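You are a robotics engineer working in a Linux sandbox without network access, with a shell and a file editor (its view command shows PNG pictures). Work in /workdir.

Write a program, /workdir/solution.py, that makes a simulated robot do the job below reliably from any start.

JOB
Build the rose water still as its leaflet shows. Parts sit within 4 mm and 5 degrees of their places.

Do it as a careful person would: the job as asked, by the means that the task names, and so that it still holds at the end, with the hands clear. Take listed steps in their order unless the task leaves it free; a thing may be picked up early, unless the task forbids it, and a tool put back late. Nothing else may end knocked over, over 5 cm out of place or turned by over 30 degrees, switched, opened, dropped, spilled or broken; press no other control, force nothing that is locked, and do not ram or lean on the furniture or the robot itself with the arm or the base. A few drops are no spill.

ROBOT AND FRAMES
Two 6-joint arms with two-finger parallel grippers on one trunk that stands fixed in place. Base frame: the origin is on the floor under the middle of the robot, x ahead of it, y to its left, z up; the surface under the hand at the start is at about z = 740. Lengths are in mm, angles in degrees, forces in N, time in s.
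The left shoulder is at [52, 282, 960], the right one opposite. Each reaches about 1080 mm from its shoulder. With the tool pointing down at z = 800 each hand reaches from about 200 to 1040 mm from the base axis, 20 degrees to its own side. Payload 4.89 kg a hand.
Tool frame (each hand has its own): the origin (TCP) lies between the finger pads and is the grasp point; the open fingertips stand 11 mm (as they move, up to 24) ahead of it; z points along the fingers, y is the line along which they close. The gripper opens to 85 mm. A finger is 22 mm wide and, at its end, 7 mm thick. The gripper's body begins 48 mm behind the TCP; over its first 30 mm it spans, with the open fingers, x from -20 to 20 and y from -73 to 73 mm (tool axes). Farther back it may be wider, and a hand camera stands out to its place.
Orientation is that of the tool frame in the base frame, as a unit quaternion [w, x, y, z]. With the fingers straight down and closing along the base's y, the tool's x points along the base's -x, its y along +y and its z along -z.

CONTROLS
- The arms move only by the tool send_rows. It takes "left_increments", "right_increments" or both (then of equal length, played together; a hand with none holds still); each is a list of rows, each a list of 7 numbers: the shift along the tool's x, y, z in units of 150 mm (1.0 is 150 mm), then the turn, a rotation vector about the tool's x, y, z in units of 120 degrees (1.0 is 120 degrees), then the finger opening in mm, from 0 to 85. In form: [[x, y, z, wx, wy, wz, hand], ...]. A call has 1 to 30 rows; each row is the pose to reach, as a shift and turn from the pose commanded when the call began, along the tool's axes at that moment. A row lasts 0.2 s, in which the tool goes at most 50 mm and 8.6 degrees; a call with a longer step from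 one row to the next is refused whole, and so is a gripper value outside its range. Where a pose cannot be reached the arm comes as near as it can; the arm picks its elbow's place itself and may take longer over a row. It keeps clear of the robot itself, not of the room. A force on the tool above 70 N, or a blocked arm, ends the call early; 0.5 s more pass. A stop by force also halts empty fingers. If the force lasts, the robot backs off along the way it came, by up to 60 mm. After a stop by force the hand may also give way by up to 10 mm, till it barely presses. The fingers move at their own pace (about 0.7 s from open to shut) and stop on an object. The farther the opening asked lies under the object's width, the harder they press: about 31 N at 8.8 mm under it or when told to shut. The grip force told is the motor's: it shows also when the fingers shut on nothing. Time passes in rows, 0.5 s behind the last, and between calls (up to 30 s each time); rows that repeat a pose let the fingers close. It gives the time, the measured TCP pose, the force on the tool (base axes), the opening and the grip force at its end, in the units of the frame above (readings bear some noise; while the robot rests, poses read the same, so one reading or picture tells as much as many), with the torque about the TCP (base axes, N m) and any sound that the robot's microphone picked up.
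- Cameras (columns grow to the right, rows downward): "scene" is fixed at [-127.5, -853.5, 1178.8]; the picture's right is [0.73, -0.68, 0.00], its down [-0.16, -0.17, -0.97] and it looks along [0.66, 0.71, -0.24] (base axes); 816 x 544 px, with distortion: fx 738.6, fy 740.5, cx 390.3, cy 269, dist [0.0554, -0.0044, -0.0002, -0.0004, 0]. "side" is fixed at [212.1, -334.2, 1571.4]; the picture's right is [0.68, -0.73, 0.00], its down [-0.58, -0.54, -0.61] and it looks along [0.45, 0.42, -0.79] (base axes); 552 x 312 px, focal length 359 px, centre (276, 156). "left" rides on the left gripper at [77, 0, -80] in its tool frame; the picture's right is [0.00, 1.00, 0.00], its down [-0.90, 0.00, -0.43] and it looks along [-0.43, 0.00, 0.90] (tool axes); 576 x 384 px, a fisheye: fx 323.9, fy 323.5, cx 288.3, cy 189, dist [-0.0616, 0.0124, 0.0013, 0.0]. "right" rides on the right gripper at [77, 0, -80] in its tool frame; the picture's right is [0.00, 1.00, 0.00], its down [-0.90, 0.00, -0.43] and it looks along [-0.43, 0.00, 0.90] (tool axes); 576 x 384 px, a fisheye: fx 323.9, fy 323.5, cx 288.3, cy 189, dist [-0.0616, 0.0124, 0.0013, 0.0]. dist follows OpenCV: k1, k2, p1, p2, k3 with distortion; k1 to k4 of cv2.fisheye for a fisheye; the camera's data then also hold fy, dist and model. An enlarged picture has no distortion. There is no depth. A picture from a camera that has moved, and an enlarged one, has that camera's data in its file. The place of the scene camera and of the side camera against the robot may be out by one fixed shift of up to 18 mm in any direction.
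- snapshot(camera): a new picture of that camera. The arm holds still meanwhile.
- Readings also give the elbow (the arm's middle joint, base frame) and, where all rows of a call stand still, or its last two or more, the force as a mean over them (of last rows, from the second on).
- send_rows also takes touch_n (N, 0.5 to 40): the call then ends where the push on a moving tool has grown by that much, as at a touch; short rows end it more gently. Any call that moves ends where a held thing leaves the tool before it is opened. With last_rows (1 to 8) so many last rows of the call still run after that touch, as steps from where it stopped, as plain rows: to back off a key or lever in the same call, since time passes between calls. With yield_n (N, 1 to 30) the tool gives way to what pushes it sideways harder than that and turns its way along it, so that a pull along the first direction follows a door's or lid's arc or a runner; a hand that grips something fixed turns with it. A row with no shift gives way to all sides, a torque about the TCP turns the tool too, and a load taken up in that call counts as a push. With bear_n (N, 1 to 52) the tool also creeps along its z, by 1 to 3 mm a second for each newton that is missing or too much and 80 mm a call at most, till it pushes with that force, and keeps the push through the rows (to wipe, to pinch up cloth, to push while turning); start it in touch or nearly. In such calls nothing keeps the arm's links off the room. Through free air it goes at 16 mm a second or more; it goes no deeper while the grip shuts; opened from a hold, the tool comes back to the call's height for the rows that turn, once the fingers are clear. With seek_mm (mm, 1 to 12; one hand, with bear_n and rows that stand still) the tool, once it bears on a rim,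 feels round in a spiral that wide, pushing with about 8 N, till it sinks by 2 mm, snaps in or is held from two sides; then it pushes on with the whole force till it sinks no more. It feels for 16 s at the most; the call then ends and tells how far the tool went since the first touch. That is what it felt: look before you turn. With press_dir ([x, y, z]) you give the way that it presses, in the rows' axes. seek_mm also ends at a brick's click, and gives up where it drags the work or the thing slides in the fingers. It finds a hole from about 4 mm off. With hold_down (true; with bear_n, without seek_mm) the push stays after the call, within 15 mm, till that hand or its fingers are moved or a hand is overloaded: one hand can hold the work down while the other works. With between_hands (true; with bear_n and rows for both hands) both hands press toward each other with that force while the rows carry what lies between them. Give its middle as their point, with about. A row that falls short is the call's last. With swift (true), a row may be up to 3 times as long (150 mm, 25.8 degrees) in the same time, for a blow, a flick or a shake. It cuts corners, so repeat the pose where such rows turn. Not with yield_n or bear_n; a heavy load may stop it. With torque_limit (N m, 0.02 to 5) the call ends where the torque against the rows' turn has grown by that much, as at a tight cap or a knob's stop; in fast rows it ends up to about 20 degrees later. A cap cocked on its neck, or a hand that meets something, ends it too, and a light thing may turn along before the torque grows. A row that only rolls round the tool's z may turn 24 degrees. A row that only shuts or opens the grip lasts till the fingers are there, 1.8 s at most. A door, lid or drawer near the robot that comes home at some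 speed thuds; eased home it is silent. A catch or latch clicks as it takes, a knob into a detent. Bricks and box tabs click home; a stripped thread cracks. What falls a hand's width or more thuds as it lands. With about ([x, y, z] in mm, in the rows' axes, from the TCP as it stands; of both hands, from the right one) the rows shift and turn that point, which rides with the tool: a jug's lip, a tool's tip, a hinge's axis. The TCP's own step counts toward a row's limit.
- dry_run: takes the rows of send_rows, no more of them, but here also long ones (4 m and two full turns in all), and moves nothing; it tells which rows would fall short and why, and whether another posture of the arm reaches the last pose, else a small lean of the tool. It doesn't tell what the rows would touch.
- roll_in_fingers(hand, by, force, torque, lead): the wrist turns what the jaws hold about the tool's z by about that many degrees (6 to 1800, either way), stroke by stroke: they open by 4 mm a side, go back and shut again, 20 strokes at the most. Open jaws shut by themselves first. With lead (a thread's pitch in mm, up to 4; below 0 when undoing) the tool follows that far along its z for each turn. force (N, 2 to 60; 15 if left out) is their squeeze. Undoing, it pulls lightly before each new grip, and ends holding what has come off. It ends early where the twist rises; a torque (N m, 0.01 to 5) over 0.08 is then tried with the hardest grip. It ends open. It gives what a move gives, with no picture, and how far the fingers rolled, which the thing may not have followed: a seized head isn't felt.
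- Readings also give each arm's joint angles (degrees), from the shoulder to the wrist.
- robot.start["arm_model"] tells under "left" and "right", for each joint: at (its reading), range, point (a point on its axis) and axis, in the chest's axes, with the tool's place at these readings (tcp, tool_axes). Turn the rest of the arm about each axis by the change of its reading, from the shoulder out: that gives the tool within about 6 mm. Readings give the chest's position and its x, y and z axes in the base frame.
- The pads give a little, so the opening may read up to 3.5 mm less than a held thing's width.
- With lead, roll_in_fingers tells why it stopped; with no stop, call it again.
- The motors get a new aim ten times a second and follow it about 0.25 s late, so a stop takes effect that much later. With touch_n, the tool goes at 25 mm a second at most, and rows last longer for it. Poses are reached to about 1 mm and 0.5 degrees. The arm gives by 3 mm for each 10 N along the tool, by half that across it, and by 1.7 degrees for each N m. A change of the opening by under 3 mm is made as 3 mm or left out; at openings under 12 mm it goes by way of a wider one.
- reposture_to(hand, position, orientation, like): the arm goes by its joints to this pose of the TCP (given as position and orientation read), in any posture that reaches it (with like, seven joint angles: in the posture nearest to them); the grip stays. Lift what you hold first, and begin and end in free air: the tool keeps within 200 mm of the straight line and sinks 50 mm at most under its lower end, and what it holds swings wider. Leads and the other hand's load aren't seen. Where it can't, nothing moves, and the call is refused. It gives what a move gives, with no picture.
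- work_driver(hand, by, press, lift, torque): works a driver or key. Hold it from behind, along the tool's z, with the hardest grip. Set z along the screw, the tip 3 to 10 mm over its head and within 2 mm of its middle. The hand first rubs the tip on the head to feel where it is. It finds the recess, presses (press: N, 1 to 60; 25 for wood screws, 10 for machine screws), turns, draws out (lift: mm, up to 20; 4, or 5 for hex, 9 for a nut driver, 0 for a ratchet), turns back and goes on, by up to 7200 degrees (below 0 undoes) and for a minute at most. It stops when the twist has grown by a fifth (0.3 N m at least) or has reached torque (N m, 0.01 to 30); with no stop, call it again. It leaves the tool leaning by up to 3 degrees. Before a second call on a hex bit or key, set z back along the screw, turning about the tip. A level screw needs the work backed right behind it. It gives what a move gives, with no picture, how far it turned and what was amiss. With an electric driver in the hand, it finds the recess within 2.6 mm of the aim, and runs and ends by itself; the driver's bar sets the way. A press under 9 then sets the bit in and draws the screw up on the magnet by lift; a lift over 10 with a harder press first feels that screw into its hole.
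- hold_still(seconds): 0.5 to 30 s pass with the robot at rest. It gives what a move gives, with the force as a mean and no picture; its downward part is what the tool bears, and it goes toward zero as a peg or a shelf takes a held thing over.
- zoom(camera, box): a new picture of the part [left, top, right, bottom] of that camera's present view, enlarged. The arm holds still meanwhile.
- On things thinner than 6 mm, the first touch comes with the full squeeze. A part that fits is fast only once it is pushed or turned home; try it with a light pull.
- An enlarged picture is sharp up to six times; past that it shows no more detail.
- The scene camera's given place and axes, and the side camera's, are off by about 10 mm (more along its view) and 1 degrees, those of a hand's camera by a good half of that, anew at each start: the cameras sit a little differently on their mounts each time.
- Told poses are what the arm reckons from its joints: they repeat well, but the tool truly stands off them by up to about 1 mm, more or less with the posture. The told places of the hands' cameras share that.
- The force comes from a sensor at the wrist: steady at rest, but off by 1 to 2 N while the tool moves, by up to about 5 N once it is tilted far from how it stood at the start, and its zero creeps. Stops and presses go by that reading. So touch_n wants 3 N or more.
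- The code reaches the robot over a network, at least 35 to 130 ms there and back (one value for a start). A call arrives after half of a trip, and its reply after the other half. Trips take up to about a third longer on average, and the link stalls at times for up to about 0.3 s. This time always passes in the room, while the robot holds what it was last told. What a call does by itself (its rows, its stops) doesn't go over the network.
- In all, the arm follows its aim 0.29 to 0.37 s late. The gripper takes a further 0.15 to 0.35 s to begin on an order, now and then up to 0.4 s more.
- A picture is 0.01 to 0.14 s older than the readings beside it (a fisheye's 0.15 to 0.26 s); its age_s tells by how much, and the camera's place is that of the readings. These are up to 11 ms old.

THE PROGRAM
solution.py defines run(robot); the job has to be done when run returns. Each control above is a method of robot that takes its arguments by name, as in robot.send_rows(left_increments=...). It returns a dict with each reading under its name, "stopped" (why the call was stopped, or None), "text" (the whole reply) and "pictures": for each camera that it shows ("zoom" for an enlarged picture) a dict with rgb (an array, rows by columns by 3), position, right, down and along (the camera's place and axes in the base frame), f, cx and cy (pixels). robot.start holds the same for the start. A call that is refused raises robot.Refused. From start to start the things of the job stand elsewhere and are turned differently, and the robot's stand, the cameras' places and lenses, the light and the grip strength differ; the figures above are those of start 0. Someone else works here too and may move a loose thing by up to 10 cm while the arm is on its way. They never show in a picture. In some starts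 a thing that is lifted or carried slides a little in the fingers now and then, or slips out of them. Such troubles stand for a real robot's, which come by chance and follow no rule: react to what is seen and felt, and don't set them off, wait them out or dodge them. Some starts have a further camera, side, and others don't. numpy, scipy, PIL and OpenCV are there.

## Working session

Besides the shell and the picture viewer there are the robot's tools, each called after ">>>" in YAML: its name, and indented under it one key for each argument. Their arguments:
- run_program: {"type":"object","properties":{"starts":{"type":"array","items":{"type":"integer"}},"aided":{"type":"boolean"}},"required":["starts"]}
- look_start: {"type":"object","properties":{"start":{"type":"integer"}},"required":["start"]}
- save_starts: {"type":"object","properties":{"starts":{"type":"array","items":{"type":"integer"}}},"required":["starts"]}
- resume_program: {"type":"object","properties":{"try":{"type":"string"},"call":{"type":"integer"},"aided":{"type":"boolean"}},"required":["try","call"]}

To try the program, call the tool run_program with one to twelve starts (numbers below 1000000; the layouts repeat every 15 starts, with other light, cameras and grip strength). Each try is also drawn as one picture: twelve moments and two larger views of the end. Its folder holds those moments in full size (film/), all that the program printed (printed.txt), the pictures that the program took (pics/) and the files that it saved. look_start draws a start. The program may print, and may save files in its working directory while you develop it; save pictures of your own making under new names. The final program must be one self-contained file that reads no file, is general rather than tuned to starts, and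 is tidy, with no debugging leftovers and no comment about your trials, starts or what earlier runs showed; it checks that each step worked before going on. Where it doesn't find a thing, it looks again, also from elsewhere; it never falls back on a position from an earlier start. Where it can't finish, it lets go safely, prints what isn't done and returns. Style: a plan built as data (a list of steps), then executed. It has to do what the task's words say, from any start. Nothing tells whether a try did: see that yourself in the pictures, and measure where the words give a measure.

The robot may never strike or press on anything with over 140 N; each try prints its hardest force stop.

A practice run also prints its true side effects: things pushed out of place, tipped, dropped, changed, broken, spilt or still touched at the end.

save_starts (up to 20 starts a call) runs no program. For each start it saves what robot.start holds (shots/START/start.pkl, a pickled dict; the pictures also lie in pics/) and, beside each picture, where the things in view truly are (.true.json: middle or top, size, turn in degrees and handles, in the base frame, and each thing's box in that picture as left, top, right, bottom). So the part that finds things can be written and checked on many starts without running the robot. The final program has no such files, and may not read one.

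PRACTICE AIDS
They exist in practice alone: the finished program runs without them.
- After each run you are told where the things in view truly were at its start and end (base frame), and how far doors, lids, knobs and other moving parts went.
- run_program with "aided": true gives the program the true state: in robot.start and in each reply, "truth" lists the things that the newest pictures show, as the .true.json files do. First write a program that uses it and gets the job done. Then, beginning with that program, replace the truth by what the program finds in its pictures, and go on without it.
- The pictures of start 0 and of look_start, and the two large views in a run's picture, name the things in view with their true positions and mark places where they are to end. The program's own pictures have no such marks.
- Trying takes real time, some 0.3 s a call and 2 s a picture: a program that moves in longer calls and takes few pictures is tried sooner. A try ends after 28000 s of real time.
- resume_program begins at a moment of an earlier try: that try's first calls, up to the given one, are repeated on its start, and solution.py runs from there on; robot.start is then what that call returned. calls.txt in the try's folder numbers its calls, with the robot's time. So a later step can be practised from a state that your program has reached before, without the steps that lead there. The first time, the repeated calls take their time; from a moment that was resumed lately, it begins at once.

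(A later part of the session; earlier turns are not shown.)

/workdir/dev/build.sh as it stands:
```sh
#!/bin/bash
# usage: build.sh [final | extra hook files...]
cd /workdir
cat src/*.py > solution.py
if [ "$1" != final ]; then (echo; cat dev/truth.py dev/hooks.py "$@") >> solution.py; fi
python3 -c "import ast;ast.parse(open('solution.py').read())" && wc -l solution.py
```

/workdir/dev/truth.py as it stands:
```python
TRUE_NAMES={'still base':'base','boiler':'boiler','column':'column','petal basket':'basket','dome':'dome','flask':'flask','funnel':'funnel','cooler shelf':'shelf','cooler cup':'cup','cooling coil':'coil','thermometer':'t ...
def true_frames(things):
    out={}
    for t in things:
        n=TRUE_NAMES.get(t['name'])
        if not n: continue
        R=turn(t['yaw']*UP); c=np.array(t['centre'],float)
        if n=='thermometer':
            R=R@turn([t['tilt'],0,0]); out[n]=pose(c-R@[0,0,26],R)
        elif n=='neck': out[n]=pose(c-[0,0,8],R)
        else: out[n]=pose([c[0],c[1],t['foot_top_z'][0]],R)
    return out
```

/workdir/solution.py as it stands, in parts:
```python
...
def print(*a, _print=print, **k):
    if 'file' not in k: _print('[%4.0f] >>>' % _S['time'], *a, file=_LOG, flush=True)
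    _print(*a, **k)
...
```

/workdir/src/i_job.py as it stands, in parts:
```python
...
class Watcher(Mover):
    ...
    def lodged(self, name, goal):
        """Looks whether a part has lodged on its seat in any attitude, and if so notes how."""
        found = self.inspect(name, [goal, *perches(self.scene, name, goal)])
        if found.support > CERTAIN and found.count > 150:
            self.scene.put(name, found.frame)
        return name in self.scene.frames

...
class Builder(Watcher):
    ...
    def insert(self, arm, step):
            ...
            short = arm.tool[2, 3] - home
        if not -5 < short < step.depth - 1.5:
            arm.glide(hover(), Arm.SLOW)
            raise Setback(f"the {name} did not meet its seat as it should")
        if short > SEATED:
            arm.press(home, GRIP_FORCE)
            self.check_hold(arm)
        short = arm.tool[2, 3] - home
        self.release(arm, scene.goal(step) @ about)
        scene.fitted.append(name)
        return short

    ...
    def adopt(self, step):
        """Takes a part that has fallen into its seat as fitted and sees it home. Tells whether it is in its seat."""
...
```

>>> resume_program:
  try: "033_start148"
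  call: 196
  aided: true

```text
start 148: the program ran to its end; ended at 922 s after 192 calls; force stops 0; side effects: st cooler is still touched; picture: runs/039_start148/film.png
truly, at the start (base frame, mm): still base middle [755.0, 93.0, 798.0], turned -90.0 degrees; boiler middle [588.0, 490.0, 772.0], turned -84.0 degrees; column middle [531.0, 188.0, 764.0], turned -13.0 degrees; petal basket middle [635.0, 324.0, 765.0], turned -64.0 degrees; dome middle [867.0, 217.0, 769.0], turned 179.0 degrees; flask middle [637.0, -59.0, 767.0], turned 75.0 degrees; funnel middle [563.0, -102.0, 755.0], turned -172.0 degrees; cooler shelf middle [590.0, -251.0, 756.0], turned -97.0 degrees; cooler cup middle [740.0, -327.0, 768.0], turned -147.0 degrees; cooling coil middle [830.0, -145.0, 804.0], turned -101.0 degrees; thermometer middle [564.0, -35.0, 750.0], turned -136.0 degrees; swan neck middle [791.0, 394.0, 798.0], turned -61.0 degrees; neck block middle [798.0, 381.0, 765.0], turned -61.0 degrees; shelf rest middle [590.0, -251.0, 746.0], turned -97.0 degrees; coil block middle [825.0, -173.0, 761.0], turned -101.0 degrees; drive gear middle [715.0, 645.0, 774.0], turned -90.0 degrees
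truly, at the end (base frame, mm): still base middle [755.0, 93.0, 798.0], turned -90.0 degrees; boiler middle [756.0, 155.0, 800.0], turned -114.0 degrees; column middle [755.0, 155.0, 849.0], turned -10.0 degrees; dome middle [755.0, 155.0, 894.0], turned 164.0 degrees; flask middle [756.0, 25.0, 781.0], turned 71.0 degrees; funnel middle [755.0, 25.0, 812.0], turned -157.0 degrees; cooler shelf middle [756.0, 25.0, 844.0], turned 90.0 degrees; cooler cup middle [756.0, 26.0, 869.0], turned -118.0 degrees; cooling coil middle [830.0, -145.0, 804.0], turned -101.0 degrees; thermometer middle [564.0, -35.0, 750.0], turned -136.0 degrees; swan neck middle [791.0, 394.0, 798.0], turned -61.0 degrees; coil block middle [825.0, -173.0, 761.0], turned -101.0 degrees; still leaflet middle [1020.0, 36.0, 873.0], turned -88.0 degrees; shelf rest middle [590.0, -251.0, 746.0], turned -97.0 degrees; neck block middle [798.0, 381.0, 765.0], turned -61.0 degrees; end cap middle [640.0, 715.0, 747.0], turned -90.0 degrees
short 0.0
(0, 0) [ 0.1  0.1 -8.1] [ 0.2 -0.1  0.3]
(0.8, 0) [ 0.5  0.2 -7.9] [-0.5 -0.5  0.5]
(-0.8, 0) [-0.2  0.  -8. ] [ 0.1 -0.3  0.8]
(0, 0.8) [-0.4  0.8 -8.1] [0.  0.1 0. ]
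(0, -0.8) [ 0.1 -0.7 -8.1] [-0.2 -0.7  0. ]
(0.8, 0.8) [ 0.6  0.5 -8.1] [-0.1 -0.8 -0.1]
(-0.8, 0.8) [-0.8  0.8 -7.9] [-0.2 -0.8  0.1]
(0.8, -0.8) [ 0.6 -0.6 -8.1] [-0.5 -0.5  0.5]
(-0.8, -0.8) [-0.5 -1.2 -8.1] [-0.6 -0.7  0.5]
(1.6, 0) [ 2.2  0.3 -1.1] [0.4 0.  0.4]
(-1.6, 0) [-1.3  0.2 -8.1] [-0.1 -0.9  0.5]
(0, 1.6) [-0.2  1.  -8.2] [-0.3 -0.8  1.2]
(0, -1.6) [ 0.4 -0.9 -8.1] [-0.4 -0.2  0. ]
(4, 0) [ 4.  -0.1 -1. ] [-0.3 -0.5  0.2]
(0, 4) [ 0.   4.  -1.5] [ 0.9 -0.4  0. ]
pressed [  0.3   0.6 -12.5]
[('cooler shelf', [756.0, 25.0, 844.0], 180), ('cooler cup', [756.0, 26.0, 869.0], 0)]
Setback: probed.
The still is built.
```

```bash
cd /workdir && sed -i 's/self.release(arm, scene.goal(step) @ about)/self.release(arm, scene.goal(step))/' src/i_job.py && grep -n "self.release" src/i_job.py && rm -rf old/src_039 && cp -r src old/src_039 && cat > dev/h_cfg.py <<'EOF'
MISS_STARTS = []
DROP_SHARE = {None: 0.13, "shelf": 0.8}
DROP_SPAN = 0.05, 0.8
DROP_TILT = 0.6
SHOVES = {}
EOF
dev/build.sh dev/h_cfg.py dev/h_drop.py
```

```text
402:        self.release(arm, shifted(frame, -DROP * UP))
442:        self.release(arm, scene.goal(step))
2226 solution.py
```

>>> run_program:
  starts: [151,152,153,154,155,156]
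  aided: true

```text
start 151: the program ran to its end; ended at 973 s after 430 calls; force stops 0; side effects: none; picture: runs/040_start151/film.png
truly, at the start (base frame, mm): still base middle [619.0, -12.0, 798.0], turned -88.0 degrees; boiler middle [524.0, 226.0, 772.0], turned 16.0 degrees; column middle [388.0, 299.0, 764.0], turned -59.0 degrees; petal basket middle [909.0, 219.0, 765.0], turned 144.0 degrees; dome middle [691.0, 401.0, 769.0], turned 66.0 degrees; flask middle [418.0, 29.0, 767.0], turned -21.0 degrees; funnel middle [493.0, -87.0, 755.0], turned -71.0 degrees; cooler shelf middle [679.0, -386.0, 756.0], turned -121.0 degrees; cooler cup middle [415.0, -151.0, 768.0], turned -44.0 degrees; cooling coil middle [708.0, -227.0, 804.0], turned -57.0 degrees; thermometer middle [549.0, -377.0, 750.0], turned -167.0 degrees; swan neck middle [687.0, 259.0, 798.0], turned -87.0 degrees; coil block middle [723.0, -251.0, 761.0], turned -57.0 degrees; shelf rest middle [679.0, -386.0, 746.0], turned -121.0 degrees; neck block middle [687.0, 244.0, 765.0], turned -87.0 degrees; still leaflet middle [903.0, -111.0, 873.0], turned -94.0 degrees
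truly, at the end (base frame, mm): still base middle [619.0, -12.0, 798.0], turned -88.0 degrees; boiler middle [618.0, 50.0, 800.0], turned 1.0 degrees; column middle [617.0, 49.0, 849.0], turned -75.0 degrees; petal basket middle [618.0, 49.0, 861.0], turned 129.0 degrees; dome middle [618.0, 49.0, 894.0], turned 34.0 degrees; flask middle [622.0, -79.0, 781.0], turned -51.0 degrees; funnel middle [622.0, -79.0, 812.0], turned -164.0 degrees; cooler shelf middle [622.0, -80.0, 844.0], turned -88.0 degrees; cooler cup middle [622.0, -80.0, 869.0], turned -44.0 degrees; cooling coil middle [623.0, -80.0, 873.0], turned -41.0 degrees; thermometer middle [619.0, 50.0, 950.0], turned 135.0 degrees; swan neck middle [621.0, -15.0, 931.0], turned -88.0 degrees; end cap middle [490.0, 615.0, 747.0], turned -90.0 degrees; small gear middle [565.0, 625.0, 749.0], turned -90.0 degrees; small gear middle [565.0, 700.0, 749.0], turned -90.0 degrees; drive gear middle [565.0, 545.0, 774.0], turned -90.0 degrees
Setback: the funnel slipped out of the fingers.
The still is built.

start 152: the program ran to its end; ended at 1663 s after 736 calls; force stops 0; side effects: none; picture: runs/040_start152/film.png
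truly, at the start (base frame, mm): still base middle [616.0, -99.0, 798.0], turned 138.0 degrees; boiler middle [693.0, 176.0, 772.0], turned 42.0 degrees; column middle [736.0, 406.0, 764.0], turned -85.0 degrees; petal basket middle [635.0, 304.0, 765.0], turned 63.0 degrees; dome middle [732.0, 310.0, 769.0], turned -177.0 degrees; flask middle [525.0, 94.0, 767.0], turned 46.0 degrees; funnel middle [779.0, -308.0, 755.0], turned 13.0 degrees; cooler shelf middle [662.0, -319.0, 756.0], turned -64.0 degrees; cooler cup middle [908.0, -260.0, 768.0], turned 10.0 degrees; cooling coil middle [799.0, -120.0, 804.0], turned -65.0 degrees; thermometer middle [791.0, -369.0, 750.0], turned -5.0 degrees; swan neck middle [883.0, 285.0, 798.0], turned -100.0 degrees; shelf rest middle [662.0, -319.0, 746.0], turned -64.0 degrees; coil block middle [811.0, -145.0, 761.0], turned -65.0 degrees; neck block middle [880.0, 270.0, 765.0], turned -100.0 degrees
truly, at the end (base frame, mm): still base middle [616.0, -99.0, 798.0], turned 138.0 degrees; boiler middle [663.0, -140.0, 800.0], turned 20.0 degrees; column middle [662.0, -140.0, 849.0], turned -113.0 degrees; petal basket middle [662.0, -139.0, 861.0], turned 32.0 degrees; dome middle [661.0, -140.0, 894.0], turned 152.0 degrees; flask middle [567.0, -52.0, 781.0], turned 64.0 degrees; funnel middle [567.0, -52.0, 812.0], turned 91.0 degrees; cooler shelf middle [566.0, -53.0, 844.0], turned 138.0 degrees; cooler cup middle [565.0, -52.0, 869.0], turned 40.0 degrees; cooling coil middle [566.0, -52.0, 873.0], turned -49.0 degrees; thermometer middle [661.0, -140.0, 950.0], turned 144.0 degrees; swan neck middle [614.0, -96.0, 931.0], turned 137.0 degrees; end cap middle [640.0, 665.0, 747.0], turned -90.0 degrees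; tray middle [620.0, -735.0, 754.0], turned -90.0 degrees; bush middle [640.0, 720.0, 744.0], turned -90.0 degrees; drive gear middle [715.0, 595.0, 774.0], turned -90.0 degrees
Setback: the boiler slipped out of the fingers.
Setback: the flask slipped out of the fingers.
Setback: the column is not where it was seen.
Setback: the funnel slipped out of the fingers.
Setback: the dome slipped out of the fingers.
Setback: the shelf slipped out of the fingers.
Setback: the shelf slipped out of the fingers.
Setback: the thermometer slipped out of the fingers.
The still is built.

start 153: the program ran to its end; ended at 808 s after 378 calls; force stops 0; side effects: none; picture: runs/040_start153/film.png
truly, at the start (base frame, mm): still base middle [875.0, 139.0, 798.0], turned -88.0 degrees; boiler middle [725.0, 301.0, 772.0], turned -96.0 degrees; column middle [842.0, 363.0, 764.0], turned 9.0 degrees; petal basket middle [883.0, 537.0, 765.0], turned -63.0 degrees; dome middle [793.0, 466.0, 769.0], turned -101.0 degrees; flask middle [657.0, -30.0, 767.0], turned -126.0 degrees; funnel middle [706.0, 78.0, 755.0], turned 7.0 degrees; cooler shelf middle [805.0, -199.0, 756.0], turned -101.0 degrees; cooler cup middle [613.0, 58.0, 768.0], turned -84.0 degrees; cooling coil middle [916.0, -78.0, 804.0], turned -88.0 degrees; thermometer middle [711.0, 161.0, 750.0], turned -130.0 degrees; swan neck middle [991.0, 449.0, 798.0], turned -90.0 degrees; shelf rest middle [805.0, -199.0, 746.0], turned -101.0 degrees
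truly, at the end (base frame, mm): still base middle [875.0, 139.0, 798.0], turned -88.0 degrees; boiler middle [874.0, 201.0, 800.0], turned -96.0 degrees; column middle [874.0, 201.0, 849.0], turned 8.0 degrees; petal basket middle [874.0, 201.0, 861.0], turned -78.0 degrees; dome middle [875.0, 201.0, 894.0], turned -115.0 degrees; flask middle [877.0, 70.0, 781.0], turned -113.0 degrees; funnel middle [878.0, 71.0, 812.0], turned 7.0 degrees; cooler shelf middle [877.0, 71.0, 844.0], turned -88.0 degrees; cooler cup middle [877.0, 71.0, 869.0], turned -84.0 degrees; cooling coil middle [877.0, 70.0, 873.0], turned -98.0 degrees; thermometer middle [875.0, 201.0, 950.0], turned 75.0 degrees; swan neck middle [876.0, 136.0, 931.0], turned -89.0 degrees; tray middle [720.0, -635.0, 754.0], turned -90.0 degrees
Setback: the flask slipped out of the fingers.
Setback: the shelf slipped out of the fingers.
The still is built.

start 154: the program ran to its end; ended at 1045 s after 476 calls; force stops 0; side effects: none; picture: runs/040_start154/film.png
truly, at the start (base frame, mm): still base middle [763.0, 44.0, 798.0], turned 175.0 degrees; boiler middle [694.0, 271.0, 772.0], turned 69.0 degrees; column middle [635.0, 402.0, 764.0], turned -84.0 degrees; petal basket middle [915.0, 191.0, 765.0], turned -92.0 degrees; dome middle [816.0, 429.0, 769.0], turned -15.0 degrees; flask middle [544.0, -181.0, 767.0], turned 153.0 degrees; funnel middle [770.0, -198.0, 755.0], turned 157.0 degrees; cooler shelf middle [772.0, -301.0, 756.0], turned -57.0 degrees; cooler cup middle [775.0, -103.0, 768.0], turned -142.0 degrees; cooling coil middle [869.0, -116.0, 804.0], turned -83.0 degrees; thermometer middle [917.0, -240.0, 750.0], turned -15.0 degrees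; swan neck middle [931.0, 355.0, 798.0], turned -85.0 degrees; shelf rest middle [772.0, -301.0, 746.0], turned -57.0 degrees; neck block middle [933.0, 340.0, 765.0], turned -85.0 degrees; drive gear middle [765.0, 595.0, 774.0], turned -90.0 degrees; coil block middle [872.0, -143.0, 761.0], turned -83.0 degrees
truly, at the end (base frame, mm): still base middle [763.0, 44.0, 798.0], turned 175.0 degrees; boiler middle [825.0, 38.0, 800.0], turned 63.0 degrees; column middle [826.0, 38.0, 849.0], turned -112.0 degrees; petal basket middle [826.0, 39.0, 861.0], turned -107.0 degrees; dome middle [826.0, 39.0, 894.0], turned -45.0 degrees; flask middle [695.0, 50.0, 781.0], turned -162.0 degrees; funnel middle [695.0, 51.0, 812.0], turned -158.0 degrees; cooler shelf middle [695.0, 50.0, 844.0], turned 175.0 degrees; cooler cup middle [695.0, 51.0, 869.0], turned -124.0 degrees; cooling coil middle [696.0, 52.0, 873.0], turned -68.0 degrees; thermometer middle [826.0, 39.0, 950.0], turned 107.0 degrees; swan neck middle [761.0, 46.0, 931.0], turned 174.0 degrees; tray middle [670.0, -735.0, 754.0], turned -90.0 degrees; end cap middle [690.0, 665.0, 747.0], turned -90.0 degrees; bush middle [690.0, 720.0, 744.0], turned -90.0 degrees
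Setback: the column slipped out of the fingers.
Setback: the shelf slipped out of the fingers.
Setback: the thermometer slipped out of the fingers.
The still is built.

start 155: the program ran to its end; ended at 782 s after 357 calls; force stops 0; side effects: none; picture: runs/040_start155/film.png
truly, at the start (base frame, mm): still base middle [836.0, 6.0, 798.0], turned -84.0 degrees; boiler middle [655.0, 176.0, 772.0], turned -138.0 degrees; column middle [566.0, 375.0, 764.0], turned 104.0 degrees; petal basket middle [611.0, 47.0, 765.0], turned 78.0 degrees; dome middle [1030.0, 251.0, 769.0], turned 51.0 degrees; flask middle [673.0, -160.0, 767.0], turned -142.0 degrees; funnel middle [616.0, -47.0, 755.0], turned 144.0 degrees; cooler shelf middle [853.0, -373.0, 756.0], turned -117.0 degrees; cooler cup middle [645.0, -437.0, 768.0], turned 101.0 degrees; cooling coil middle [895.0, -178.0, 804.0], turned -97.0 degrees; thermometer middle [743.0, -325.0, 750.0], turned -63.0 degrees; swan neck middle [846.0, 305.0, 798.0], turned -95.0 degrees; neck block middle [845.0, 290.0, 765.0], turned -95.0 degrees; shelf rest middle [853.0, -373.0, 746.0], turned -117.0 degrees; coil block middle [892.0, -206.0, 761.0], turned -97.0 degrees
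truly, at the end (base frame, mm): still base middle [836.0, 6.0, 798.0], turned -84.0 degrees; boiler middle [829.0, 68.0, 800.0], turned -138.0 degrees; column middle [829.0, 69.0, 849.0], turned 73.0 degrees; petal basket middle [829.0, 69.0, 861.0], turned 79.0 degrees; dome middle [829.0, 68.0, 894.0], turned -10.0 degrees; flask middle [844.0, -61.0, 781.0], turned -142.0 degrees; funnel middle [844.0, -61.0, 812.0], turned 144.0 degrees; cooler shelf middle [844.0, -62.0, 844.0], turned 97.0 degrees; cooler cup middle [844.0, -61.0, 869.0], turned 131.0 degrees; cooling coil middle [845.0, -61.0, 873.0], turned -82.0 degrees; thermometer middle [829.0, 68.0, 950.0], turned 135.0 degrees; swan neck middle [837.0, 3.0, 931.0], turned -83.0 degrees; end cap middle [690.0, 615.0, 747.0], turned -90.0 degrees; bush middle [690.0, 670.0, 744.0], turned -90.0 degrees; tray middle [670.0, -785.0, 754.0], turned -90.0 degrees
Setback: the shelf slipped out of the fingers.
The still is built.

start 156: the program ran to its end; ended at 1009 s after 467 calls; force stops 0; side effects: none; picture: runs/040_start156/film.png
truly, at the start (base frame, mm): still base middle [586.0, -172.0, 798.0], turned 175.0 degrees; boiler middle [518.0, 259.0, 772.0], turned 3.0 degrees; column middle [833.0, 117.0, 764.0], turned 11.0 degrees; petal basket middle [675.0, 293.0, 765.0], turned -82.0 degrees; dome middle [680.0, -9.0, 769.0], turned 125.0 degrees; flask middle [523.0, -292.0, 767.0], turned 165.0 degrees; funnel middle [895.0, -91.0, 755.0], turned -170.0 degrees; cooler shelf middle [687.0, -377.0, 756.0], turned -92.0 degrees; cooler cup middle [794.0, -4.0, 768.0], turned 63.0 degrees; cooling coil middle [782.0, -156.0, 804.0], turned -100.0 degrees;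 thermometer middle [894.0, -203.0, 750.0], turned 3.0 degrees; swan neck middle [859.0, 299.0, 798.0], turned -102.0 degrees; shelf rest middle [687.0, -377.0, 746.0], turned -92.0 degrees; coil block middle [777.0, -184.0, 761.0], turned -100.0 degrees
truly, at the end (base frame, mm): still base middle [586.0, -172.0, 798.0], turned 175.0 degrees; boiler middle [649.0, -178.0, 800.0], turned -27.0 degrees; column middle [649.0, -178.0, 849.0], turned -2.0 degrees; petal basket middle [648.0, -178.0, 861.0], turned -112.0 degrees; dome middle [650.0, -178.0, 894.0], turned 110.0 degrees; flask middle [518.0, -165.0, 781.0], turned -102.0 degrees; funnel middle [518.0, -166.0, 812.0], turned -140.0 degrees; cooler shelf middle [519.0, -166.0, 844.0], turned -5.0 degrees; cooler cup middle [519.0, -165.0, 869.0], turned 63.0 degrees; cooling coil middle [519.0, -165.0, 873.0], turned -96.0 degrees; thermometer middle [650.0, -177.0, 950.0], turned 105.0 degrees; swan neck middle [585.0, -171.0, 931.0], turned 175.0 degrees; tray middle [620.0, -785.0, 754.0], turned -90.0 degrees; small gear middle [715.0, 625.0, 749.0], turned -90.0 degrees; small gear middle [715.0, 700.0, 749.0], turned -90.0 degrees; drive gear middle [715.0, 545.0, 774.0], turned -90.0 degrees
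Setback: the flask slipped out of the fingers.
Setback: the column slipped out of the fingers.
Setback: the shelf slipped out of the fingers.
The still is built.
```

```bash
cd /workdir && dev/build.sh final && cp solution.py old/final_041.py && python3 - <<'EOF'
import ast,re,collections
src=open('solution.py').read(); t=ast.parse(src)
print('long lines',[i+1 for i,l in enumerate(src.split('\n')) if len(l)>120], 'trailing',[i+1 for i,l in enumerate(src.split('\n')) if l!=l.rstrip()])
used=collections.Counter()
for n in ast.walk(t):
    if isinstance(n,ast.Name) and isinstance(n.ctx,ast.Load): used[n.id]+=1
    if isinstance(n,ast.Attribute) and isinstance(n.ctx,ast.Load): used[n.attr]+=1
defs=set()
for n in ast.walk(t):
    if isinstance(n,(ast.FunctionDef,ast.ClassDef)): defs.add(n.name)
    if isinstance(n,ast.Name) and isinstance(n.ctx,ast.Store): defs.add(n.id)
    if isinstance(n,ast.Attribute) and isinstance(n.ctx,ast.Store): defs.add(n.attr)
    if isinstance(n,ast.alias): defs.add(n.asname or n.name)
print('unused',sorted(d for d in defs if not used[d]))
for f in ast.walk(t):
    if isinstance(f,ast.FunctionDef):
        loads={n.id for n in ast.walk(f) if isinstance(n,ast.Name) and isinstance(n.ctx,ast.Load)}
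        un=[x for x in {n.id for n in ast.walk(f) if isinstance(n,ast.Name) and isinstance(n.ctx,ast.Store)}|{a.arg for a in f.args.args} if x not in loads and x not in('_','self')]
        if un: print(f.name,un)
EOF
grep -n -i "open(\|truth\|pickle\|trial\|debug\|imwrite\|earlier\|todo\|print(" solution.py; head -16 solution.py
```

```text
2056 solution.py
long lines [] trailing []
unused ['_', 'run']
edges ['eye']
study ['light', 'steepness']
1507:        print(f"{title}: {trouble}.")
2056:    print(f"Not fitted: {', '.join(left)}." if left else "The still is built.")
"""Build the rose water still with two arms, guided by the hand cameras.

Lengths are in mm. Angles are in degrees unless a name says otherwise. A pose is a 4 x 4 matrix in the base frame.
"""
import contextlib
import copy
import functools
import itertools
from collections import Counter, namedtuple

import cv2
import numpy as np
from scipy import ndimage
from scipy.spatial import cKDTree
from scipy.spatial.transform import Rotation
```

>>> run_program:
  starts: [300,301,302,303,304,305,306,307,308,309,310,311]

```text
start 300: the program ran to its end; ended at 757 s after 338 calls; force stops 0; side effects: none; picture: runs/041_start300/film.png
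truly, at the start (base frame, mm): still base middle [747.0, 101.0, 798.0], turned -78.0 degrees; boiler middle [559.0, 336.0, 772.0], turned -79.0 degrees; column middle [688.0, 404.0, 764.0], turned -94.0 degrees; petal basket middle [564.0, 151.0, 765.0], turned 56.0 degrees; dome middle [677.0, 301.0, 769.0], turned -76.0 degrees; flask middle [903.0, 134.0, 767.0], turned -128.0 degrees; funnel middle [629.0, -248.0, 755.0], turned 135.0 degrees; cooler shelf middle [629.0, -132.0, 756.0], turned -107.0 degrees; cooler cup middle [542.0, -21.0, 768.0], turned -58.0 degrees; cooling coil middle [889.0, -134.0, 804.0], turned -94.0 degrees; thermometer middle [822.0, -114.0, 750.0], turned -5.0 degrees; swan neck middle [862.0, 370.0, 798.0], turned -105.0 degrees; shelf rest middle [629.0, -132.0, 746.0], turned -107.0 degrees; coil block middle [887.0, -162.0, 761.0], turned -94.0 degrees; neck block middle [858.0, 356.0, 765.0], turned -105.0 degrees
truly, at the end (base frame, mm): still base middle [747.0, 101.0, 798.0], turned -78.0 degrees; boiler middle [734.0, 161.0, 800.0], turned -94.0 degrees; column middle [735.0, 161.0, 849.0], turned -124.0 degrees; petal basket middle [734.0, 161.0, 861.0], turned 57.0 degrees; dome middle [734.0, 161.0, 894.0], turned -91.0 degrees; flask middle [761.0, 34.0, 781.0], turned -128.0 degrees; funnel middle [761.0, 34.0, 812.0], turned 165.0 degrees; cooler shelf middle [761.0, 35.0, 844.0], turned -78.0 degrees; cooler cup middle [762.0, 34.0, 869.0], turned -43.0 degrees; cooling coil middle [763.0, 34.0, 873.0], turned -79.0 degrees; thermometer middle [734.0, 161.0, 950.0], turned 123.0 degrees; swan neck middle [749.0, 97.0, 931.0], turned -77.0 degrees; tray middle [620.0, -685.0, 754.0], turned -90.0 degrees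; end cap middle [640.0, 715.0, 747.0], turned -90.0 degrees; bush middle [640.0, 770.0, 744.0], turned -90.0 degrees; drive gear middle [715.0, 645.0, 774.0], turned -90.0 degrees
The still is built.

start 301: the program ran to its end; ended at 909 s after 406 calls; force stops 0; side effects: none; picture: runs/041_start301/film.png
truly, at the start (base frame, mm): still base middle [619.0, -12.0, 798.0], turned -88.0 degrees; boiler middle [524.0, 226.0, 772.0], turned 16.0 degrees; column middle [388.0, 299.0, 764.0], turned -59.0 degrees; petal basket middle [909.0, 219.0, 765.0], turned 144.0 degrees; dome middle [691.0, 401.0, 769.0], turned 66.0 degrees; flask middle [418.0, 29.0, 767.0], turned -21.0 degrees; funnel middle [493.0, -87.0, 755.0], turned -71.0 degrees; cooler shelf middle [679.0, -386.0, 756.0], turned -120.0 degrees; cooler cup middle [415.0, -151.0, 768.0], turned -44.0 degrees; cooling coil middle [708.0, -227.0, 804.0], turned -57.0 degrees; thermometer middle [549.0, -377.0, 750.0], turned -167.0 degrees; swan neck middle [687.0, 259.0, 798.0], turned -87.0 degrees; neck block middle [687.0, 244.0, 765.0], turned -87.0 degrees; shelf rest middle [679.0, -386.0, 746.0], turned -120.0 degrees; coil block middle [723.0, -250.0, 761.0], turned -57.0 degrees; drive gear middle [565.0, 545.0, 774.0], turned -90.0 degrees
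truly, at the end (base frame, mm): still base middle [619.0, -12.0, 798.0], turned -88.0 degrees; boiler middle [617.0, 50.0, 800.0], turned 1.0 degrees; column middle [618.0, 51.0, 849.0], turned -75.0 degrees; petal basket middle [618.0, 51.0, 861.0], turned 129.0 degrees; dome middle [618.0, 50.0, 894.0], turned 36.0 degrees; flask middle [621.0, -80.0, 781.0], turned 73.0 degrees; funnel middle [622.0, -80.0, 812.0], turned -83.0 degrees; cooler shelf middle [622.0, -80.0, 844.0], turned -88.0 degrees; cooler cup middle [621.0, -81.0, 869.0], turned -44.0 degrees; cooling coil middle [622.0, -80.0, 873.0], turned -42.0 degrees; thermometer middle [618.0, 49.0, 950.0], turned 136.0 degrees; swan neck middle [620.0, -15.0, 931.0], turned -88.0 degrees; end cap middle [490.0, 615.0, 747.0], turned -90.0 degrees; small gear middle [565.0, 625.0, 749.0], turned -90.0 degrees; small gear middle [565.0, 700.0, 749.0], turned -90.0 degrees; drive gear middle [565.0, 545.0, 774.0], turned -90.0 degrees
Setback: the flask slipped out of the fingers.
Setback: the funnel sits askew in the fingers.
The still is built.

start 302: the program ran to its end; ended at 701 s after 313 calls; force stops 0; side effects: none; picture: runs/041_start302/film.png
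truly, at the start (base frame, mm): still base middle [616.0, -99.0, 798.0], turned 138.0 degrees; boiler middle [693.0, 176.0, 772.0], turned 42.0 degrees; column middle [736.0, 407.0, 764.0], turned -85.0 degrees; petal basket middle [635.0, 304.0, 765.0], turned 63.0 degrees; dome middle [732.0, 311.0, 769.0], turned -177.0 degrees; flask middle [525.0, 94.0, 767.0], turned 46.0 degrees; funnel middle [779.0, -308.0, 755.0], turned 13.0 degrees; cooler shelf middle [662.0, -319.0, 756.0], turned -64.0 degrees; cooler cup middle [908.0, -260.0, 768.0], turned 10.0 degrees; cooling coil middle [799.0, -120.0, 804.0], turned -65.0 degrees; thermometer middle [791.0, -369.0, 750.0], turned -5.0 degrees; swan neck middle [883.0, 285.0, 798.0], turned -100.0 degrees; shelf rest middle [662.0, -319.0, 746.0], turned -64.0 degrees; neck block middle [880.0, 270.0, 765.0], turned -100.0 degrees; tray middle [620.0, -735.0, 754.0], turned -90.0 degrees; coil block middle [811.0, -145.0, 761.0], turned -65.0 degrees
truly, at the end (base frame, mm): still base middle [616.0, -99.0, 798.0], turned 138.0 degrees; boiler middle [663.0, -140.0, 800.0], turned 27.0 degrees; column middle [663.0, -140.0, 849.0], turned -130.0 degrees; petal basket middle [663.0, -140.0, 861.0], turned 33.0 degrees; dome middle [663.0, -140.0, 894.0], turned 153.0 degrees; flask middle [567.0, -53.0, 781.0], turned 92.0 degrees; funnel middle [567.0, -52.0, 812.0], turned 43.0 degrees; cooler shelf middle [566.0, -53.0, 844.0], turned -42.0 degrees; cooler cup middle [566.0, -53.0, 869.0], turned 39.0 degrees; cooling coil middle [567.0, -53.0, 873.0], turned -50.0 degrees; thermometer middle [662.0, -140.0, 950.0], turned 90.0 degrees; swan neck middle [615.0, -97.0, 931.0], turned 137.0 degrees;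 end cap middle [640.0, 665.0, 747.0], turned -90.0 degrees; tray middle [620.0, -735.0, 754.0], turned -90.0 degrees; bush middle [640.0, 720.0, 744.0], turned -90.0 degrees; drive gear middle [715.0, 595.0, 774.0], turned -90.0 degrees
The still is built.

start 303: the program ran to its end; ended at 752 s after 341 calls; force stops 0; side effects: none; picture: runs/041_start303/film.png
truly, at the start (base frame, mm): still base middle [875.0, 139.0, 798.0], turned -88.0 degrees; boiler middle [725.0, 301.0, 772.0], turned -96.0 degrees; column middle [842.0, 363.0, 764.0], turned 9.0 degrees; petal basket middle [883.0, 537.0, 765.0], turned -63.0 degrees; dome middle [793.0, 466.0, 769.0], turned -101.0 degrees; flask middle [657.0, -30.0, 767.0], turned -126.0 degrees; funnel middle [706.0, 78.0, 755.0], turned 7.0 degrees; cooler shelf middle [805.0, -199.0, 756.0], turned -101.0 degrees; cooler cup middle [613.0, 58.0, 768.0], turned -84.0 degrees; cooling coil middle [916.0, -78.0, 804.0], turned -88.0 degrees; thermometer middle [711.0, 161.0, 750.0], turned -130.0 degrees; swan neck middle [991.0, 449.0, 798.0], turned -90.0 degrees; shelf rest middle [805.0, -199.0, 746.0], turned -101.0 degrees; coil block middle [917.0, -106.0, 761.0], turned -88.0 degrees
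truly, at the end (base frame, mm): still base middle [875.0, 139.0, 798.0], turned -88.0 degrees; boiler middle [874.0, 201.0, 800.0], turned -95.0 degrees; column middle [874.0, 201.0, 849.0], turned 9.0 degrees; petal basket middle [874.0, 201.0, 861.0], turned -78.0 degrees; dome middle [874.0, 200.0, 894.0], turned -116.0 degrees; flask middle [878.0, 71.0, 781.0], turned -112.0 degrees; funnel middle [878.0, 70.0, 812.0], turned 7.0 degrees; cooler shelf middle [878.0, 71.0, 844.0], turned -88.0 degrees; cooler cup middle [878.0, 70.0, 869.0], turned -83.0 degrees; cooling coil middle [878.0, 70.0, 873.0], turned -103.0 degrees; thermometer middle [874.0, 199.0, 950.0], turned 73.0 degrees; swan neck middle [876.0, 135.0, 931.0], turned -89.0 degrees; tray middle [720.0, -635.0, 754.0], turned -90.0 degrees
Setback: the hand met something by the boiler.
The still is built.

start 304: the program ran to its end; ended at 827 s after 376 calls; force stops 0; side effects: none; picture: runs/041_start304/film.png
truly, at the start (base frame, mm): still base middle [763.0, 44.0, 798.0], turned 175.0 degrees; boiler middle [694.0, 271.0, 772.0], turned 69.0 degrees; column middle [635.0, 402.0, 764.0], turned -84.0 degrees; petal basket middle [915.0, 191.0, 765.0], turned -92.0 degrees; dome middle [816.0, 429.0, 769.0], turned -15.0 degrees; flask middle [544.0, -181.0, 767.0], turned 153.0 degrees; funnel middle [770.0, -198.0, 755.0], turned 157.0 degrees; cooler shelf middle [772.0, -301.0, 756.0], turned -57.0 degrees; cooler cup middle [775.0, -103.0, 768.0], turned -142.0 degrees; cooling coil middle [869.0, -116.0, 804.0], turned -83.0 degrees; thermometer middle [917.0, -240.0, 750.0], turned -15.0 degrees; swan neck middle [931.0, 355.0, 798.0], turned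 -85.0 degrees; shelf rest middle [772.0, -301.0, 746.0], turned -57.0 degrees; coil block middle [872.0, -143.0, 761.0], turned -83.0 degrees
truly, at the end (base frame, mm): still base middle [763.0, 44.0, 798.0], turned 175.0 degrees; boiler middle [824.0, 37.0, 800.0], turned 54.0 degrees; column middle [825.0, 37.0, 849.0], turned -114.0 degrees; petal basket middle [825.0, 38.0, 861.0], turned -107.0 degrees; dome middle [825.0, 37.0, 894.0], turned -45.0 degrees; flask middle [695.0, 50.0, 781.0], turned -163.0 degrees; funnel middle [695.0, 51.0, 812.0], turned -156.0 degrees; cooler shelf middle [695.0, 50.0, 844.0], turned -5.0 degrees; cooler cup middle [696.0, 51.0, 869.0], turned -127.0 degrees; cooling coil middle [696.0, 51.0, 873.0], turned -68.0 degrees; thermometer middle [825.0, 37.0, 950.0], turned 126.0 degrees; swan neck middle [761.0, 44.0, 931.0], turned 174.0 degrees; tray middle [670.0, -735.0, 754.0], turned -90.0 degrees; end cap middle [690.0, 665.0, 747.0], turned -90.0 degrees; bush middle [690.0, 720.0, 744.0], turned -90.0 degrees
Setback: the boiler is not where it was seen.
The still is built.

start 305: the program ran to its end; ended at 685 s after 317 calls; force stops 0; side effects: none; picture: runs/041_start305/film.png
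truly, at the start (base frame, mm): still base middle [836.0, 6.0, 798.0], turned -84.0 degrees; boiler middle [655.0, 176.0, 772.0], turned -138.0 degrees; column middle [566.0, 375.0, 764.0], turned 104.0 degrees; petal basket middle [611.0, 47.0, 765.0], turned 78.0 degrees; dome middle [1030.0, 251.0, 769.0], turned 51.0 degrees; flask middle [673.0, -160.0, 767.0], turned -142.0 degrees; funnel middle [616.0, -47.0, 755.0], turned 144.0 degrees; cooler shelf middle [853.0, -373.0, 756.0], turned -117.0 degrees; cooler cup middle [645.0, -437.0, 768.0], turned 101.0 degrees; cooling coil middle [895.0, -178.0, 804.0], turned -97.0 degrees; thermometer middle [743.0, -325.0, 750.0], turned -63.0 degrees; swan neck middle [846.0, 305.0, 798.0], turned -95.0 degrees; neck block middle [845.0, 290.0, 765.0], turned -95.0 degrees; drive gear middle [765.0, 545.0, 774.0], turned -90.0 degrees
truly, at the end (base frame, mm): still base middle [836.0, 6.0, 798.0], turned -84.0 degrees; boiler middle [830.0, 67.0, 800.0], turned -138.0 degrees; column middle [830.0, 67.0, 849.0], turned 74.0 degrees; petal basket middle [830.0, 68.0, 861.0], turned 79.0 degrees; dome middle [830.0, 67.0, 894.0], turned -9.0 degrees; flask middle [843.0, -62.0, 781.0], turned -142.0 degrees; funnel middle [844.0, -62.0, 812.0], turned 144.0 degrees; cooler shelf middle [843.0, -62.0, 844.0], turned -83.0 degrees; cooler cup middle [844.0, -62.0, 869.0], turned 131.0 degrees; cooling coil middle [844.0, -62.0, 873.0], turned -82.0 degrees; thermometer middle [829.0, 67.0, 950.0], turned 133.0 degrees; swan neck middle [837.0, 2.0, 931.0], turned -84.0 degrees; end cap middle [690.0, 615.0, 747.0], turned -90.0 degrees; bush middle [690.0, 670.0, 744.0], turned -90.0 degrees; tray middle [670.0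, -785.0, 754.0], turned -90.0 degrees
The still is built.

start 306: the program ran to its end; ended at 694 s after 321 calls; force stops 0; side effects: none; picture: runs/041_start306/film.png
truly, at the start (base frame, mm): still base middle [586.0, -172.0, 798.0], turned 175.0 degrees; boiler middle [518.0, 259.0, 772.0], turned 3.0 degrees; column middle [833.0, 117.0, 764.0], turned 11.0 degrees; petal basket middle [675.0, 293.0, 765.0], turned -82.0 degrees; dome middle [680.0, -9.0, 769.0], turned 125.0 degrees; flask middle [523.0, -292.0, 767.0], turned 165.0 degrees; funnel middle [895.0, -91.0, 755.0], turned -170.0 degrees; cooler shelf middle [687.0, -377.0, 756.0], turned -92.0 degrees; cooler cup middle [794.0, -4.0, 768.0], turned 63.0 degrees; cooling coil middle [782.0, -156.0, 804.0], turned -100.0 degrees; thermometer middle [894.0, -202.0, 750.0], turned 3.0 degrees; swan neck middle [859.0, 300.0, 798.0], turned -102.0 degrees; shelf rest middle [687.0, -377.0, 746.0], turned -92.0 degrees; coil block middle [777.0, -184.0, 761.0], turned -100.0 degrees
truly, at the end (base frame, mm): still base middle [586.0, -172.0, 798.0], turned 175.0 degrees; boiler middle [649.0, -177.0, 800.0], turned -27.0 degrees; column middle [649.0, -177.0, 849.0], turned -5.0 degrees; petal basket middle [649.0, -176.0, 861.0], turned -112.0 degrees; dome middle [650.0, -177.0, 894.0], turned 110.0 degrees; flask middle [518.0, -165.0, 781.0], turned -134.0 degrees; funnel middle [519.0, -165.0, 812.0], turned -140.0 degrees; cooler shelf middle [519.0, -166.0, 844.0], turned -5.0 degrees; cooler cup middle [519.0, -166.0, 869.0], turned 63.0 degrees; cooling coil middle [520.0, -166.0, 873.0], turned -100.0 degrees; thermometer middle [650.0, -177.0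, 950.0], turned 105.0 degrees; swan neck middle [585.0, -171.0, 931.0], turned 175.0 degrees; end cap middle [640.0, 615.0, 747.0], turned -90.0 degrees; bush middle [640.0, 670.0, 744.0], turned -90.0 degrees; tray middle [620.0, -785.0, 754.0], turned -90.0 degrees; small gear middle [715.0, 625.0, 749.0], turned -90.0 degrees
The still is built.

start 307: the program ran to its end; ended at 872 s after 381 calls; force stops 0; side effects: none; picture: runs/041_start307/film.png
truly, at the start (base frame, mm): still base middle [906.0, 135.0, 798.0], turned 85.0 degrees; boiler middle [732.0, 341.0, 772.0], turned -133.0 degrees; column middle [642.0, 458.0, 764.0], turned 97.0 degrees; petal basket middle [770.0, 190.0, 765.0], turned 48.0 degrees; dome middle [1107.0, 430.0, 769.0], turned 81.0 degrees; flask middle [702.0, 51.0, 767.0], turned -49.0 degrees; funnel middle [675.0, 158.0, 755.0], turned -146.0 degrees; cooler shelf middle [774.0, -104.0, 756.0], turned -73.0 degrees; cooler cup middle [1064.0, -162.0, 768.0], turned 141.0 degrees; cooling coil middle [892.0, -59.0, 804.0], turned -65.0 degrees; thermometer middle [620.0, 56.0, 750.0], turned -45.0 degrees; swan neck middle [928.0, 462.0, 798.0], turned -57.0 degrees; shelf rest middle [774.0, -104.0, 746.0], turned -73.0 degrees; neck block middle [936.0, 449.0, 765.0], turned -57.0 degrees
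truly, at the end (base frame, mm): still base middle [906.0, 135.0, 798.0], turned 85.0 degrees; boiler middle [901.0, 73.0, 800.0], turned -148.0 degrees; column middle [901.0, 73.0, 849.0], turned -52.0 degrees; petal basket middle [901.0, 72.0, 861.0], turned 48.0 degrees; dome middle [901.0, 73.0, 894.0], turned 6.0 degrees; flask middle [913.0, 203.0, 781.0], turned -17.0 degrees; funnel middle [913.0, 203.0, 812.0], turned -131.0 degrees; cooler shelf middle [913.0, 203.0, 844.0], turned -95.0 degrees; cooler cup middle [912.0, 203.0, 869.0], turned 141.0 degrees; cooling coil middle [911.0, 203.0, 873.0], turned -35.0 degrees; thermometer middle [901.0, 74.0, 950.0], turned 103.0 degrees; swan neck middle [906.0, 138.0, 931.0], turned 85.0 degrees; tray middle [720.0, -635.0, 754.0], turned -90.0 degrees
Setback: the flask is not where it was seen.
Setback: the column slipped out of the fingers.
The still is built.

start 308: the program ran to its end; ended at 746 s after 332 calls; force stops 0; side effects: none; picture: runs/041_start308/film.png
truly, at the start (base frame, mm): still base middle [721.0, 66.0, 798.0], turned 165.0 degrees; boiler middle [708.0, 351.0, 772.0], turned -89.0 degrees; column middle [502.0, 137.0, 764.0], turned -97.0 degrees; petal basket middle [693.0, 489.0, 765.0], turned -149.0 degrees; dome middle [545.0, 443.0, 769.0], turned -164.0 degrees; flask middle [555.0, -108.0, 767.0], turned 44.0 degrees; funnel middle [869.0, -138.0, 755.0], turned -57.0 degrees; cooler shelf middle [613.0, -240.0, 756.0], turned -93.0 degrees; cooler cup middle [935.0, -280.0, 768.0], turned 166.0 degrees; cooling coil middle [755.0, -83.0, 804.0], turned -103.0 degrees; thermometer middle [737.0, -309.0, 750.0], turned 61.0 degrees; swan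 neck middle [890.0, 302.0, 798.0], turned -97.0 degrees; shelf rest middle [613.0, -240.0, 746.0], turned -93.0 degrees; coil block middle [748.0, -111.0, 761.0], turned -103.0 degrees; neck block middle [889.0, 287.0, 765.0], turned -97.0 degrees; drive gear middle [715.0, 645.0, 774.0], turned -90.0 degrees
truly, at the end (base frame, mm): still base middle [721.0, 66.0, 798.0], turned 165.0 degrees; boiler middle [781.0, 50.0, 800.0], turned -99.0 degrees; column middle [781.0, 50.0, 849.0], turned -97.0 degrees; petal basket middle [782.0, 50.0, 861.0], turned -179.0 degrees; dome middle [782.0, 50.0, 894.0], turned 165.0 degrees; flask middle [656.0, 84.0, 781.0], turned 75.0 degrees; funnel middle [656.0, 84.0, 812.0], turned -26.0 degrees; cooler shelf middle [656.0, 84.0, 844.0], turned -15.0 degrees; cooler cup middle [655.0, 83.0, 869.0], turned -164.0 degrees; cooling coil middle [656.0, 83.0, 873.0], turned -88.0 degrees; thermometer middle [782.0, 51.0, 950.0], turned 119.0 degrees; swan neck middle [719.0, 67.0, 931.0], turned 166.0 degrees; tray middle [620.0, -685.0, 754.0], turned -90.0 degrees; end cap middle [640.0, 715.0, 747.0], turned -90.0 degrees; bush middle [640.0, 770.0, 744.0], turned -90.0 degrees; drive gear middle [715.0, 645.0, 774.0], turned -90.0 degrees
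Setback: the boiler slipped out of the fingers.
The still is built.

start 309: the program ran to its end; ended at 678 s after 314 calls; force stops 0; side effects: none; picture: runs/041_start309/film.png
truly, at the start (base frame, mm): still base middle [704.0, 199.0, 798.0], turned -179.0 degrees; boiler middle [662.0, 378.0, 772.0], turned 3.0 degrees; column middle [1017.0, 389.0, 764.0], turned 115.0 degrees; petal basket middle [626.0, 547.0, 765.0], turned -100.0 degrees; dome middle [760.0, 341.0, 769.0], turned -99.0 degrees; flask middle [844.0, 39.0, 767.0], turned -162.0 degrees; funnel middle [739.0, 49.0, 755.0], turned 165.0 degrees; cooler shelf middle [794.0, -242.0, 756.0], turned -98.0 degrees; cooler cup middle [617.0, -14.0, 768.0], turned -4.0 degrees; cooling coil middle [809.0, -58.0, 804.0], turned -82.0 degrees; thermometer middle [572.0, -162.0, 750.0], turned -125.0 degrees; swan neck middle [865.0, 420.0, 798.0], turned -90.0 degrees; drive gear middle [715.0, 695.0, 774.0], turned -90.0 degrees; neck block middle [865.0, 405.0, 765.0], turned -90.0 degrees; end cap middle [640.0, 765.0, 747.0], turned -90.0 degrees; coil block middle [813.0, -85.0, 761.0], turned -82.0 degrees
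truly, at the end (base frame, mm): still base middle [704.0, 199.0, 798.0], turned -179.0 degrees; boiler middle [767.0, 200.0, 800.0], turned -12.0 degrees; column middle [767.0, 200.0, 849.0], turned 115.0 degrees; petal basket middle [768.0, 200.0, 861.0], turned -145.0 degrees; dome middle [768.0, 200.0, 894.0], turned -100.0 degrees; flask middle [637.0, 197.0, 781.0], turned 153.0 degrees; funnel middle [637.0, 197.0, 812.0], turned 135.0 degrees; cooler shelf middle [636.0, 197.0, 844.0], turned 1.0 degrees; cooler cup middle [637.0, 197.0, 869.0], turned 11.0 degrees; cooling coil middle [637.0, 197.0, 873.0], turned -65.0 degrees; thermometer middle [768.0, 200.0, 950.0], turned 118.0 degrees; swan neck middle [703.0, 198.0, 931.0], turned -179.0 degrees; tray middle [620.0, -635.0, 754.0], turned -90.0 degrees; end cap middle [640.0, 765.0, 747.0], turned -90.0 degrees; drive gear middle [715.0, 695.0, 774.0], turned -90.0 degrees; bush middle [640.0, 820.0, 744.0], turned -90.0 degrees
The still is built.

start 310: the program ran to its end; ended at 794 s after 361 calls; force stops 0; side effects: none; picture: runs/041_start310/film.png
truly, at the start (base frame, mm): still base middle [770.0, -31.0, 798.0], turned -177.0 degrees; boiler middle [787.0, 135.0, 772.0], turned 90.0 degrees; column middle [605.0, 256.0, 764.0], turned 31.0 degrees; petal basket middle [716.0, 244.0, 765.0], turned -80.0 degrees; dome middle [783.0, 393.0, 769.0], turned 74.0 degrees; flask middle [1000.0, 141.0, 767.0], turned 57.0 degrees; funnel middle [960.0, -407.0, 755.0], turned 144.0 degrees; cooler shelf middle [661.0, -288.0, 756.0], turned -117.0 degrees; cooler cup middle [771.0, -169.0, 768.0], turned 165.0 degrees; cooling coil middle [1037.0, -199.0,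 804.0], turned -107.0 degrees; thermometer middle [915.0, -303.0, 750.0], turned -15.0 degrees; swan neck middle [935.0, 321.0, 798.0], turned -82.0 degrees; shelf rest middle [661.0, -288.0, 746.0], turned -117.0 degrees
truly, at the end (base frame, mm): still base middle [770.0, -31.0, 798.0], turned -177.0 degrees; boiler middle [832.0, -28.0, 800.0], turned 90.0 degrees; column middle [833.0, -29.0, 849.0], turned 16.0 degrees; petal basket middle [833.0, -29.0, 861.0], turned -95.0 degrees; dome middle [833.0, -29.0, 894.0], turned 44.0 degrees; flask middle [702.0, -33.0, 781.0], turned 27.0 degrees; funnel middle [702.0, -34.0, 812.0], turned -142.0 degrees; cooler shelf middle [702.0, -33.0, 844.0], turned 3.0 degrees; cooler cup middle [701.0, -33.0, 869.0], turned 166.0 degrees; cooling coil middle [703.0, -33.0, 874.0], turned 14.0 degrees; thermometer middle [834.0, -28.0, 950.0], turned 101.0 degrees; swan neck middle [769.0, -31.0, 932.0], turned -178.0 degrees
The still is built.

start 311: the program ran to its end; ended at 703 s after 338 calls; force stops 0; side effects: none; picture: runs/041_start311/film.png
truly, at the start (base frame, mm): still base middle [849.0, 92.0, 798.0], turned -89.0 degrees; boiler middle [695.0, 73.0, 772.0], turned 75.0 degrees; column middle [734.0, 328.0, 764.0], turned -70.0 degrees; petal basket middle [652.0, 272.0, 765.0], turned 83.0 degrees; dome middle [810.0, 448.0, 769.0], turned 172.0 degrees; flask middle [756.0, -123.0, 767.0], turned -108.0 degrees; funnel middle [689.0, -198.0, 755.0], turned -178.0 degrees; cooler shelf middle [791.0, -258.0, 756.0], turned -95.0 degrees; cooler cup middle [638.0, -45.0, 768.0], turned -68.0 degrees; cooling coil middle [917.0, -92.0, 804.0], turned -88.0 degrees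; thermometer middle [946.0, -232.0, 750.0], turned -106.0 degrees; swan neck middle [907.0, 355.0, 798.0], turned -95.0 degrees; shelf rest middle [791.0, -258.0, 746.0], turned -95.0 degrees
truly, at the end (base frame, mm): still base middle [849.0, 92.0, 798.0], turned -89.0 degrees; boiler middle [850.0, 154.0, 800.0], turned 75.0 degrees; column middle [850.0, 153.0, 849.0], turned -85.0 degrees; petal basket middle [850.0, 153.0, 861.0], turned 68.0 degrees; dome middle [850.0, 153.0, 894.0], turned 142.0 degrees; flask middle [850.0, 23.0, 781.0], turned -93.0 degrees; funnel middle [851.0, 23.0, 812.0], turned -178.0 degrees; cooler shelf middle [851.0, 24.0, 844.0], turned -89.0 degrees; cooler cup middle [851.0, 24.0, 869.0], turned -68.0 degrees; cooling coil middle [851.0, 24.0, 873.0], turned -73.0 degrees; thermometer middle [849.0, 152.0, 950.0], turned 131.0 degrees; swan neck middle [850.0, 88.0, 931.0], turned -89.0 degrees; tray middle [720.0, -685.0, 754.0], turned -90.0 degrees
The still is built.
```

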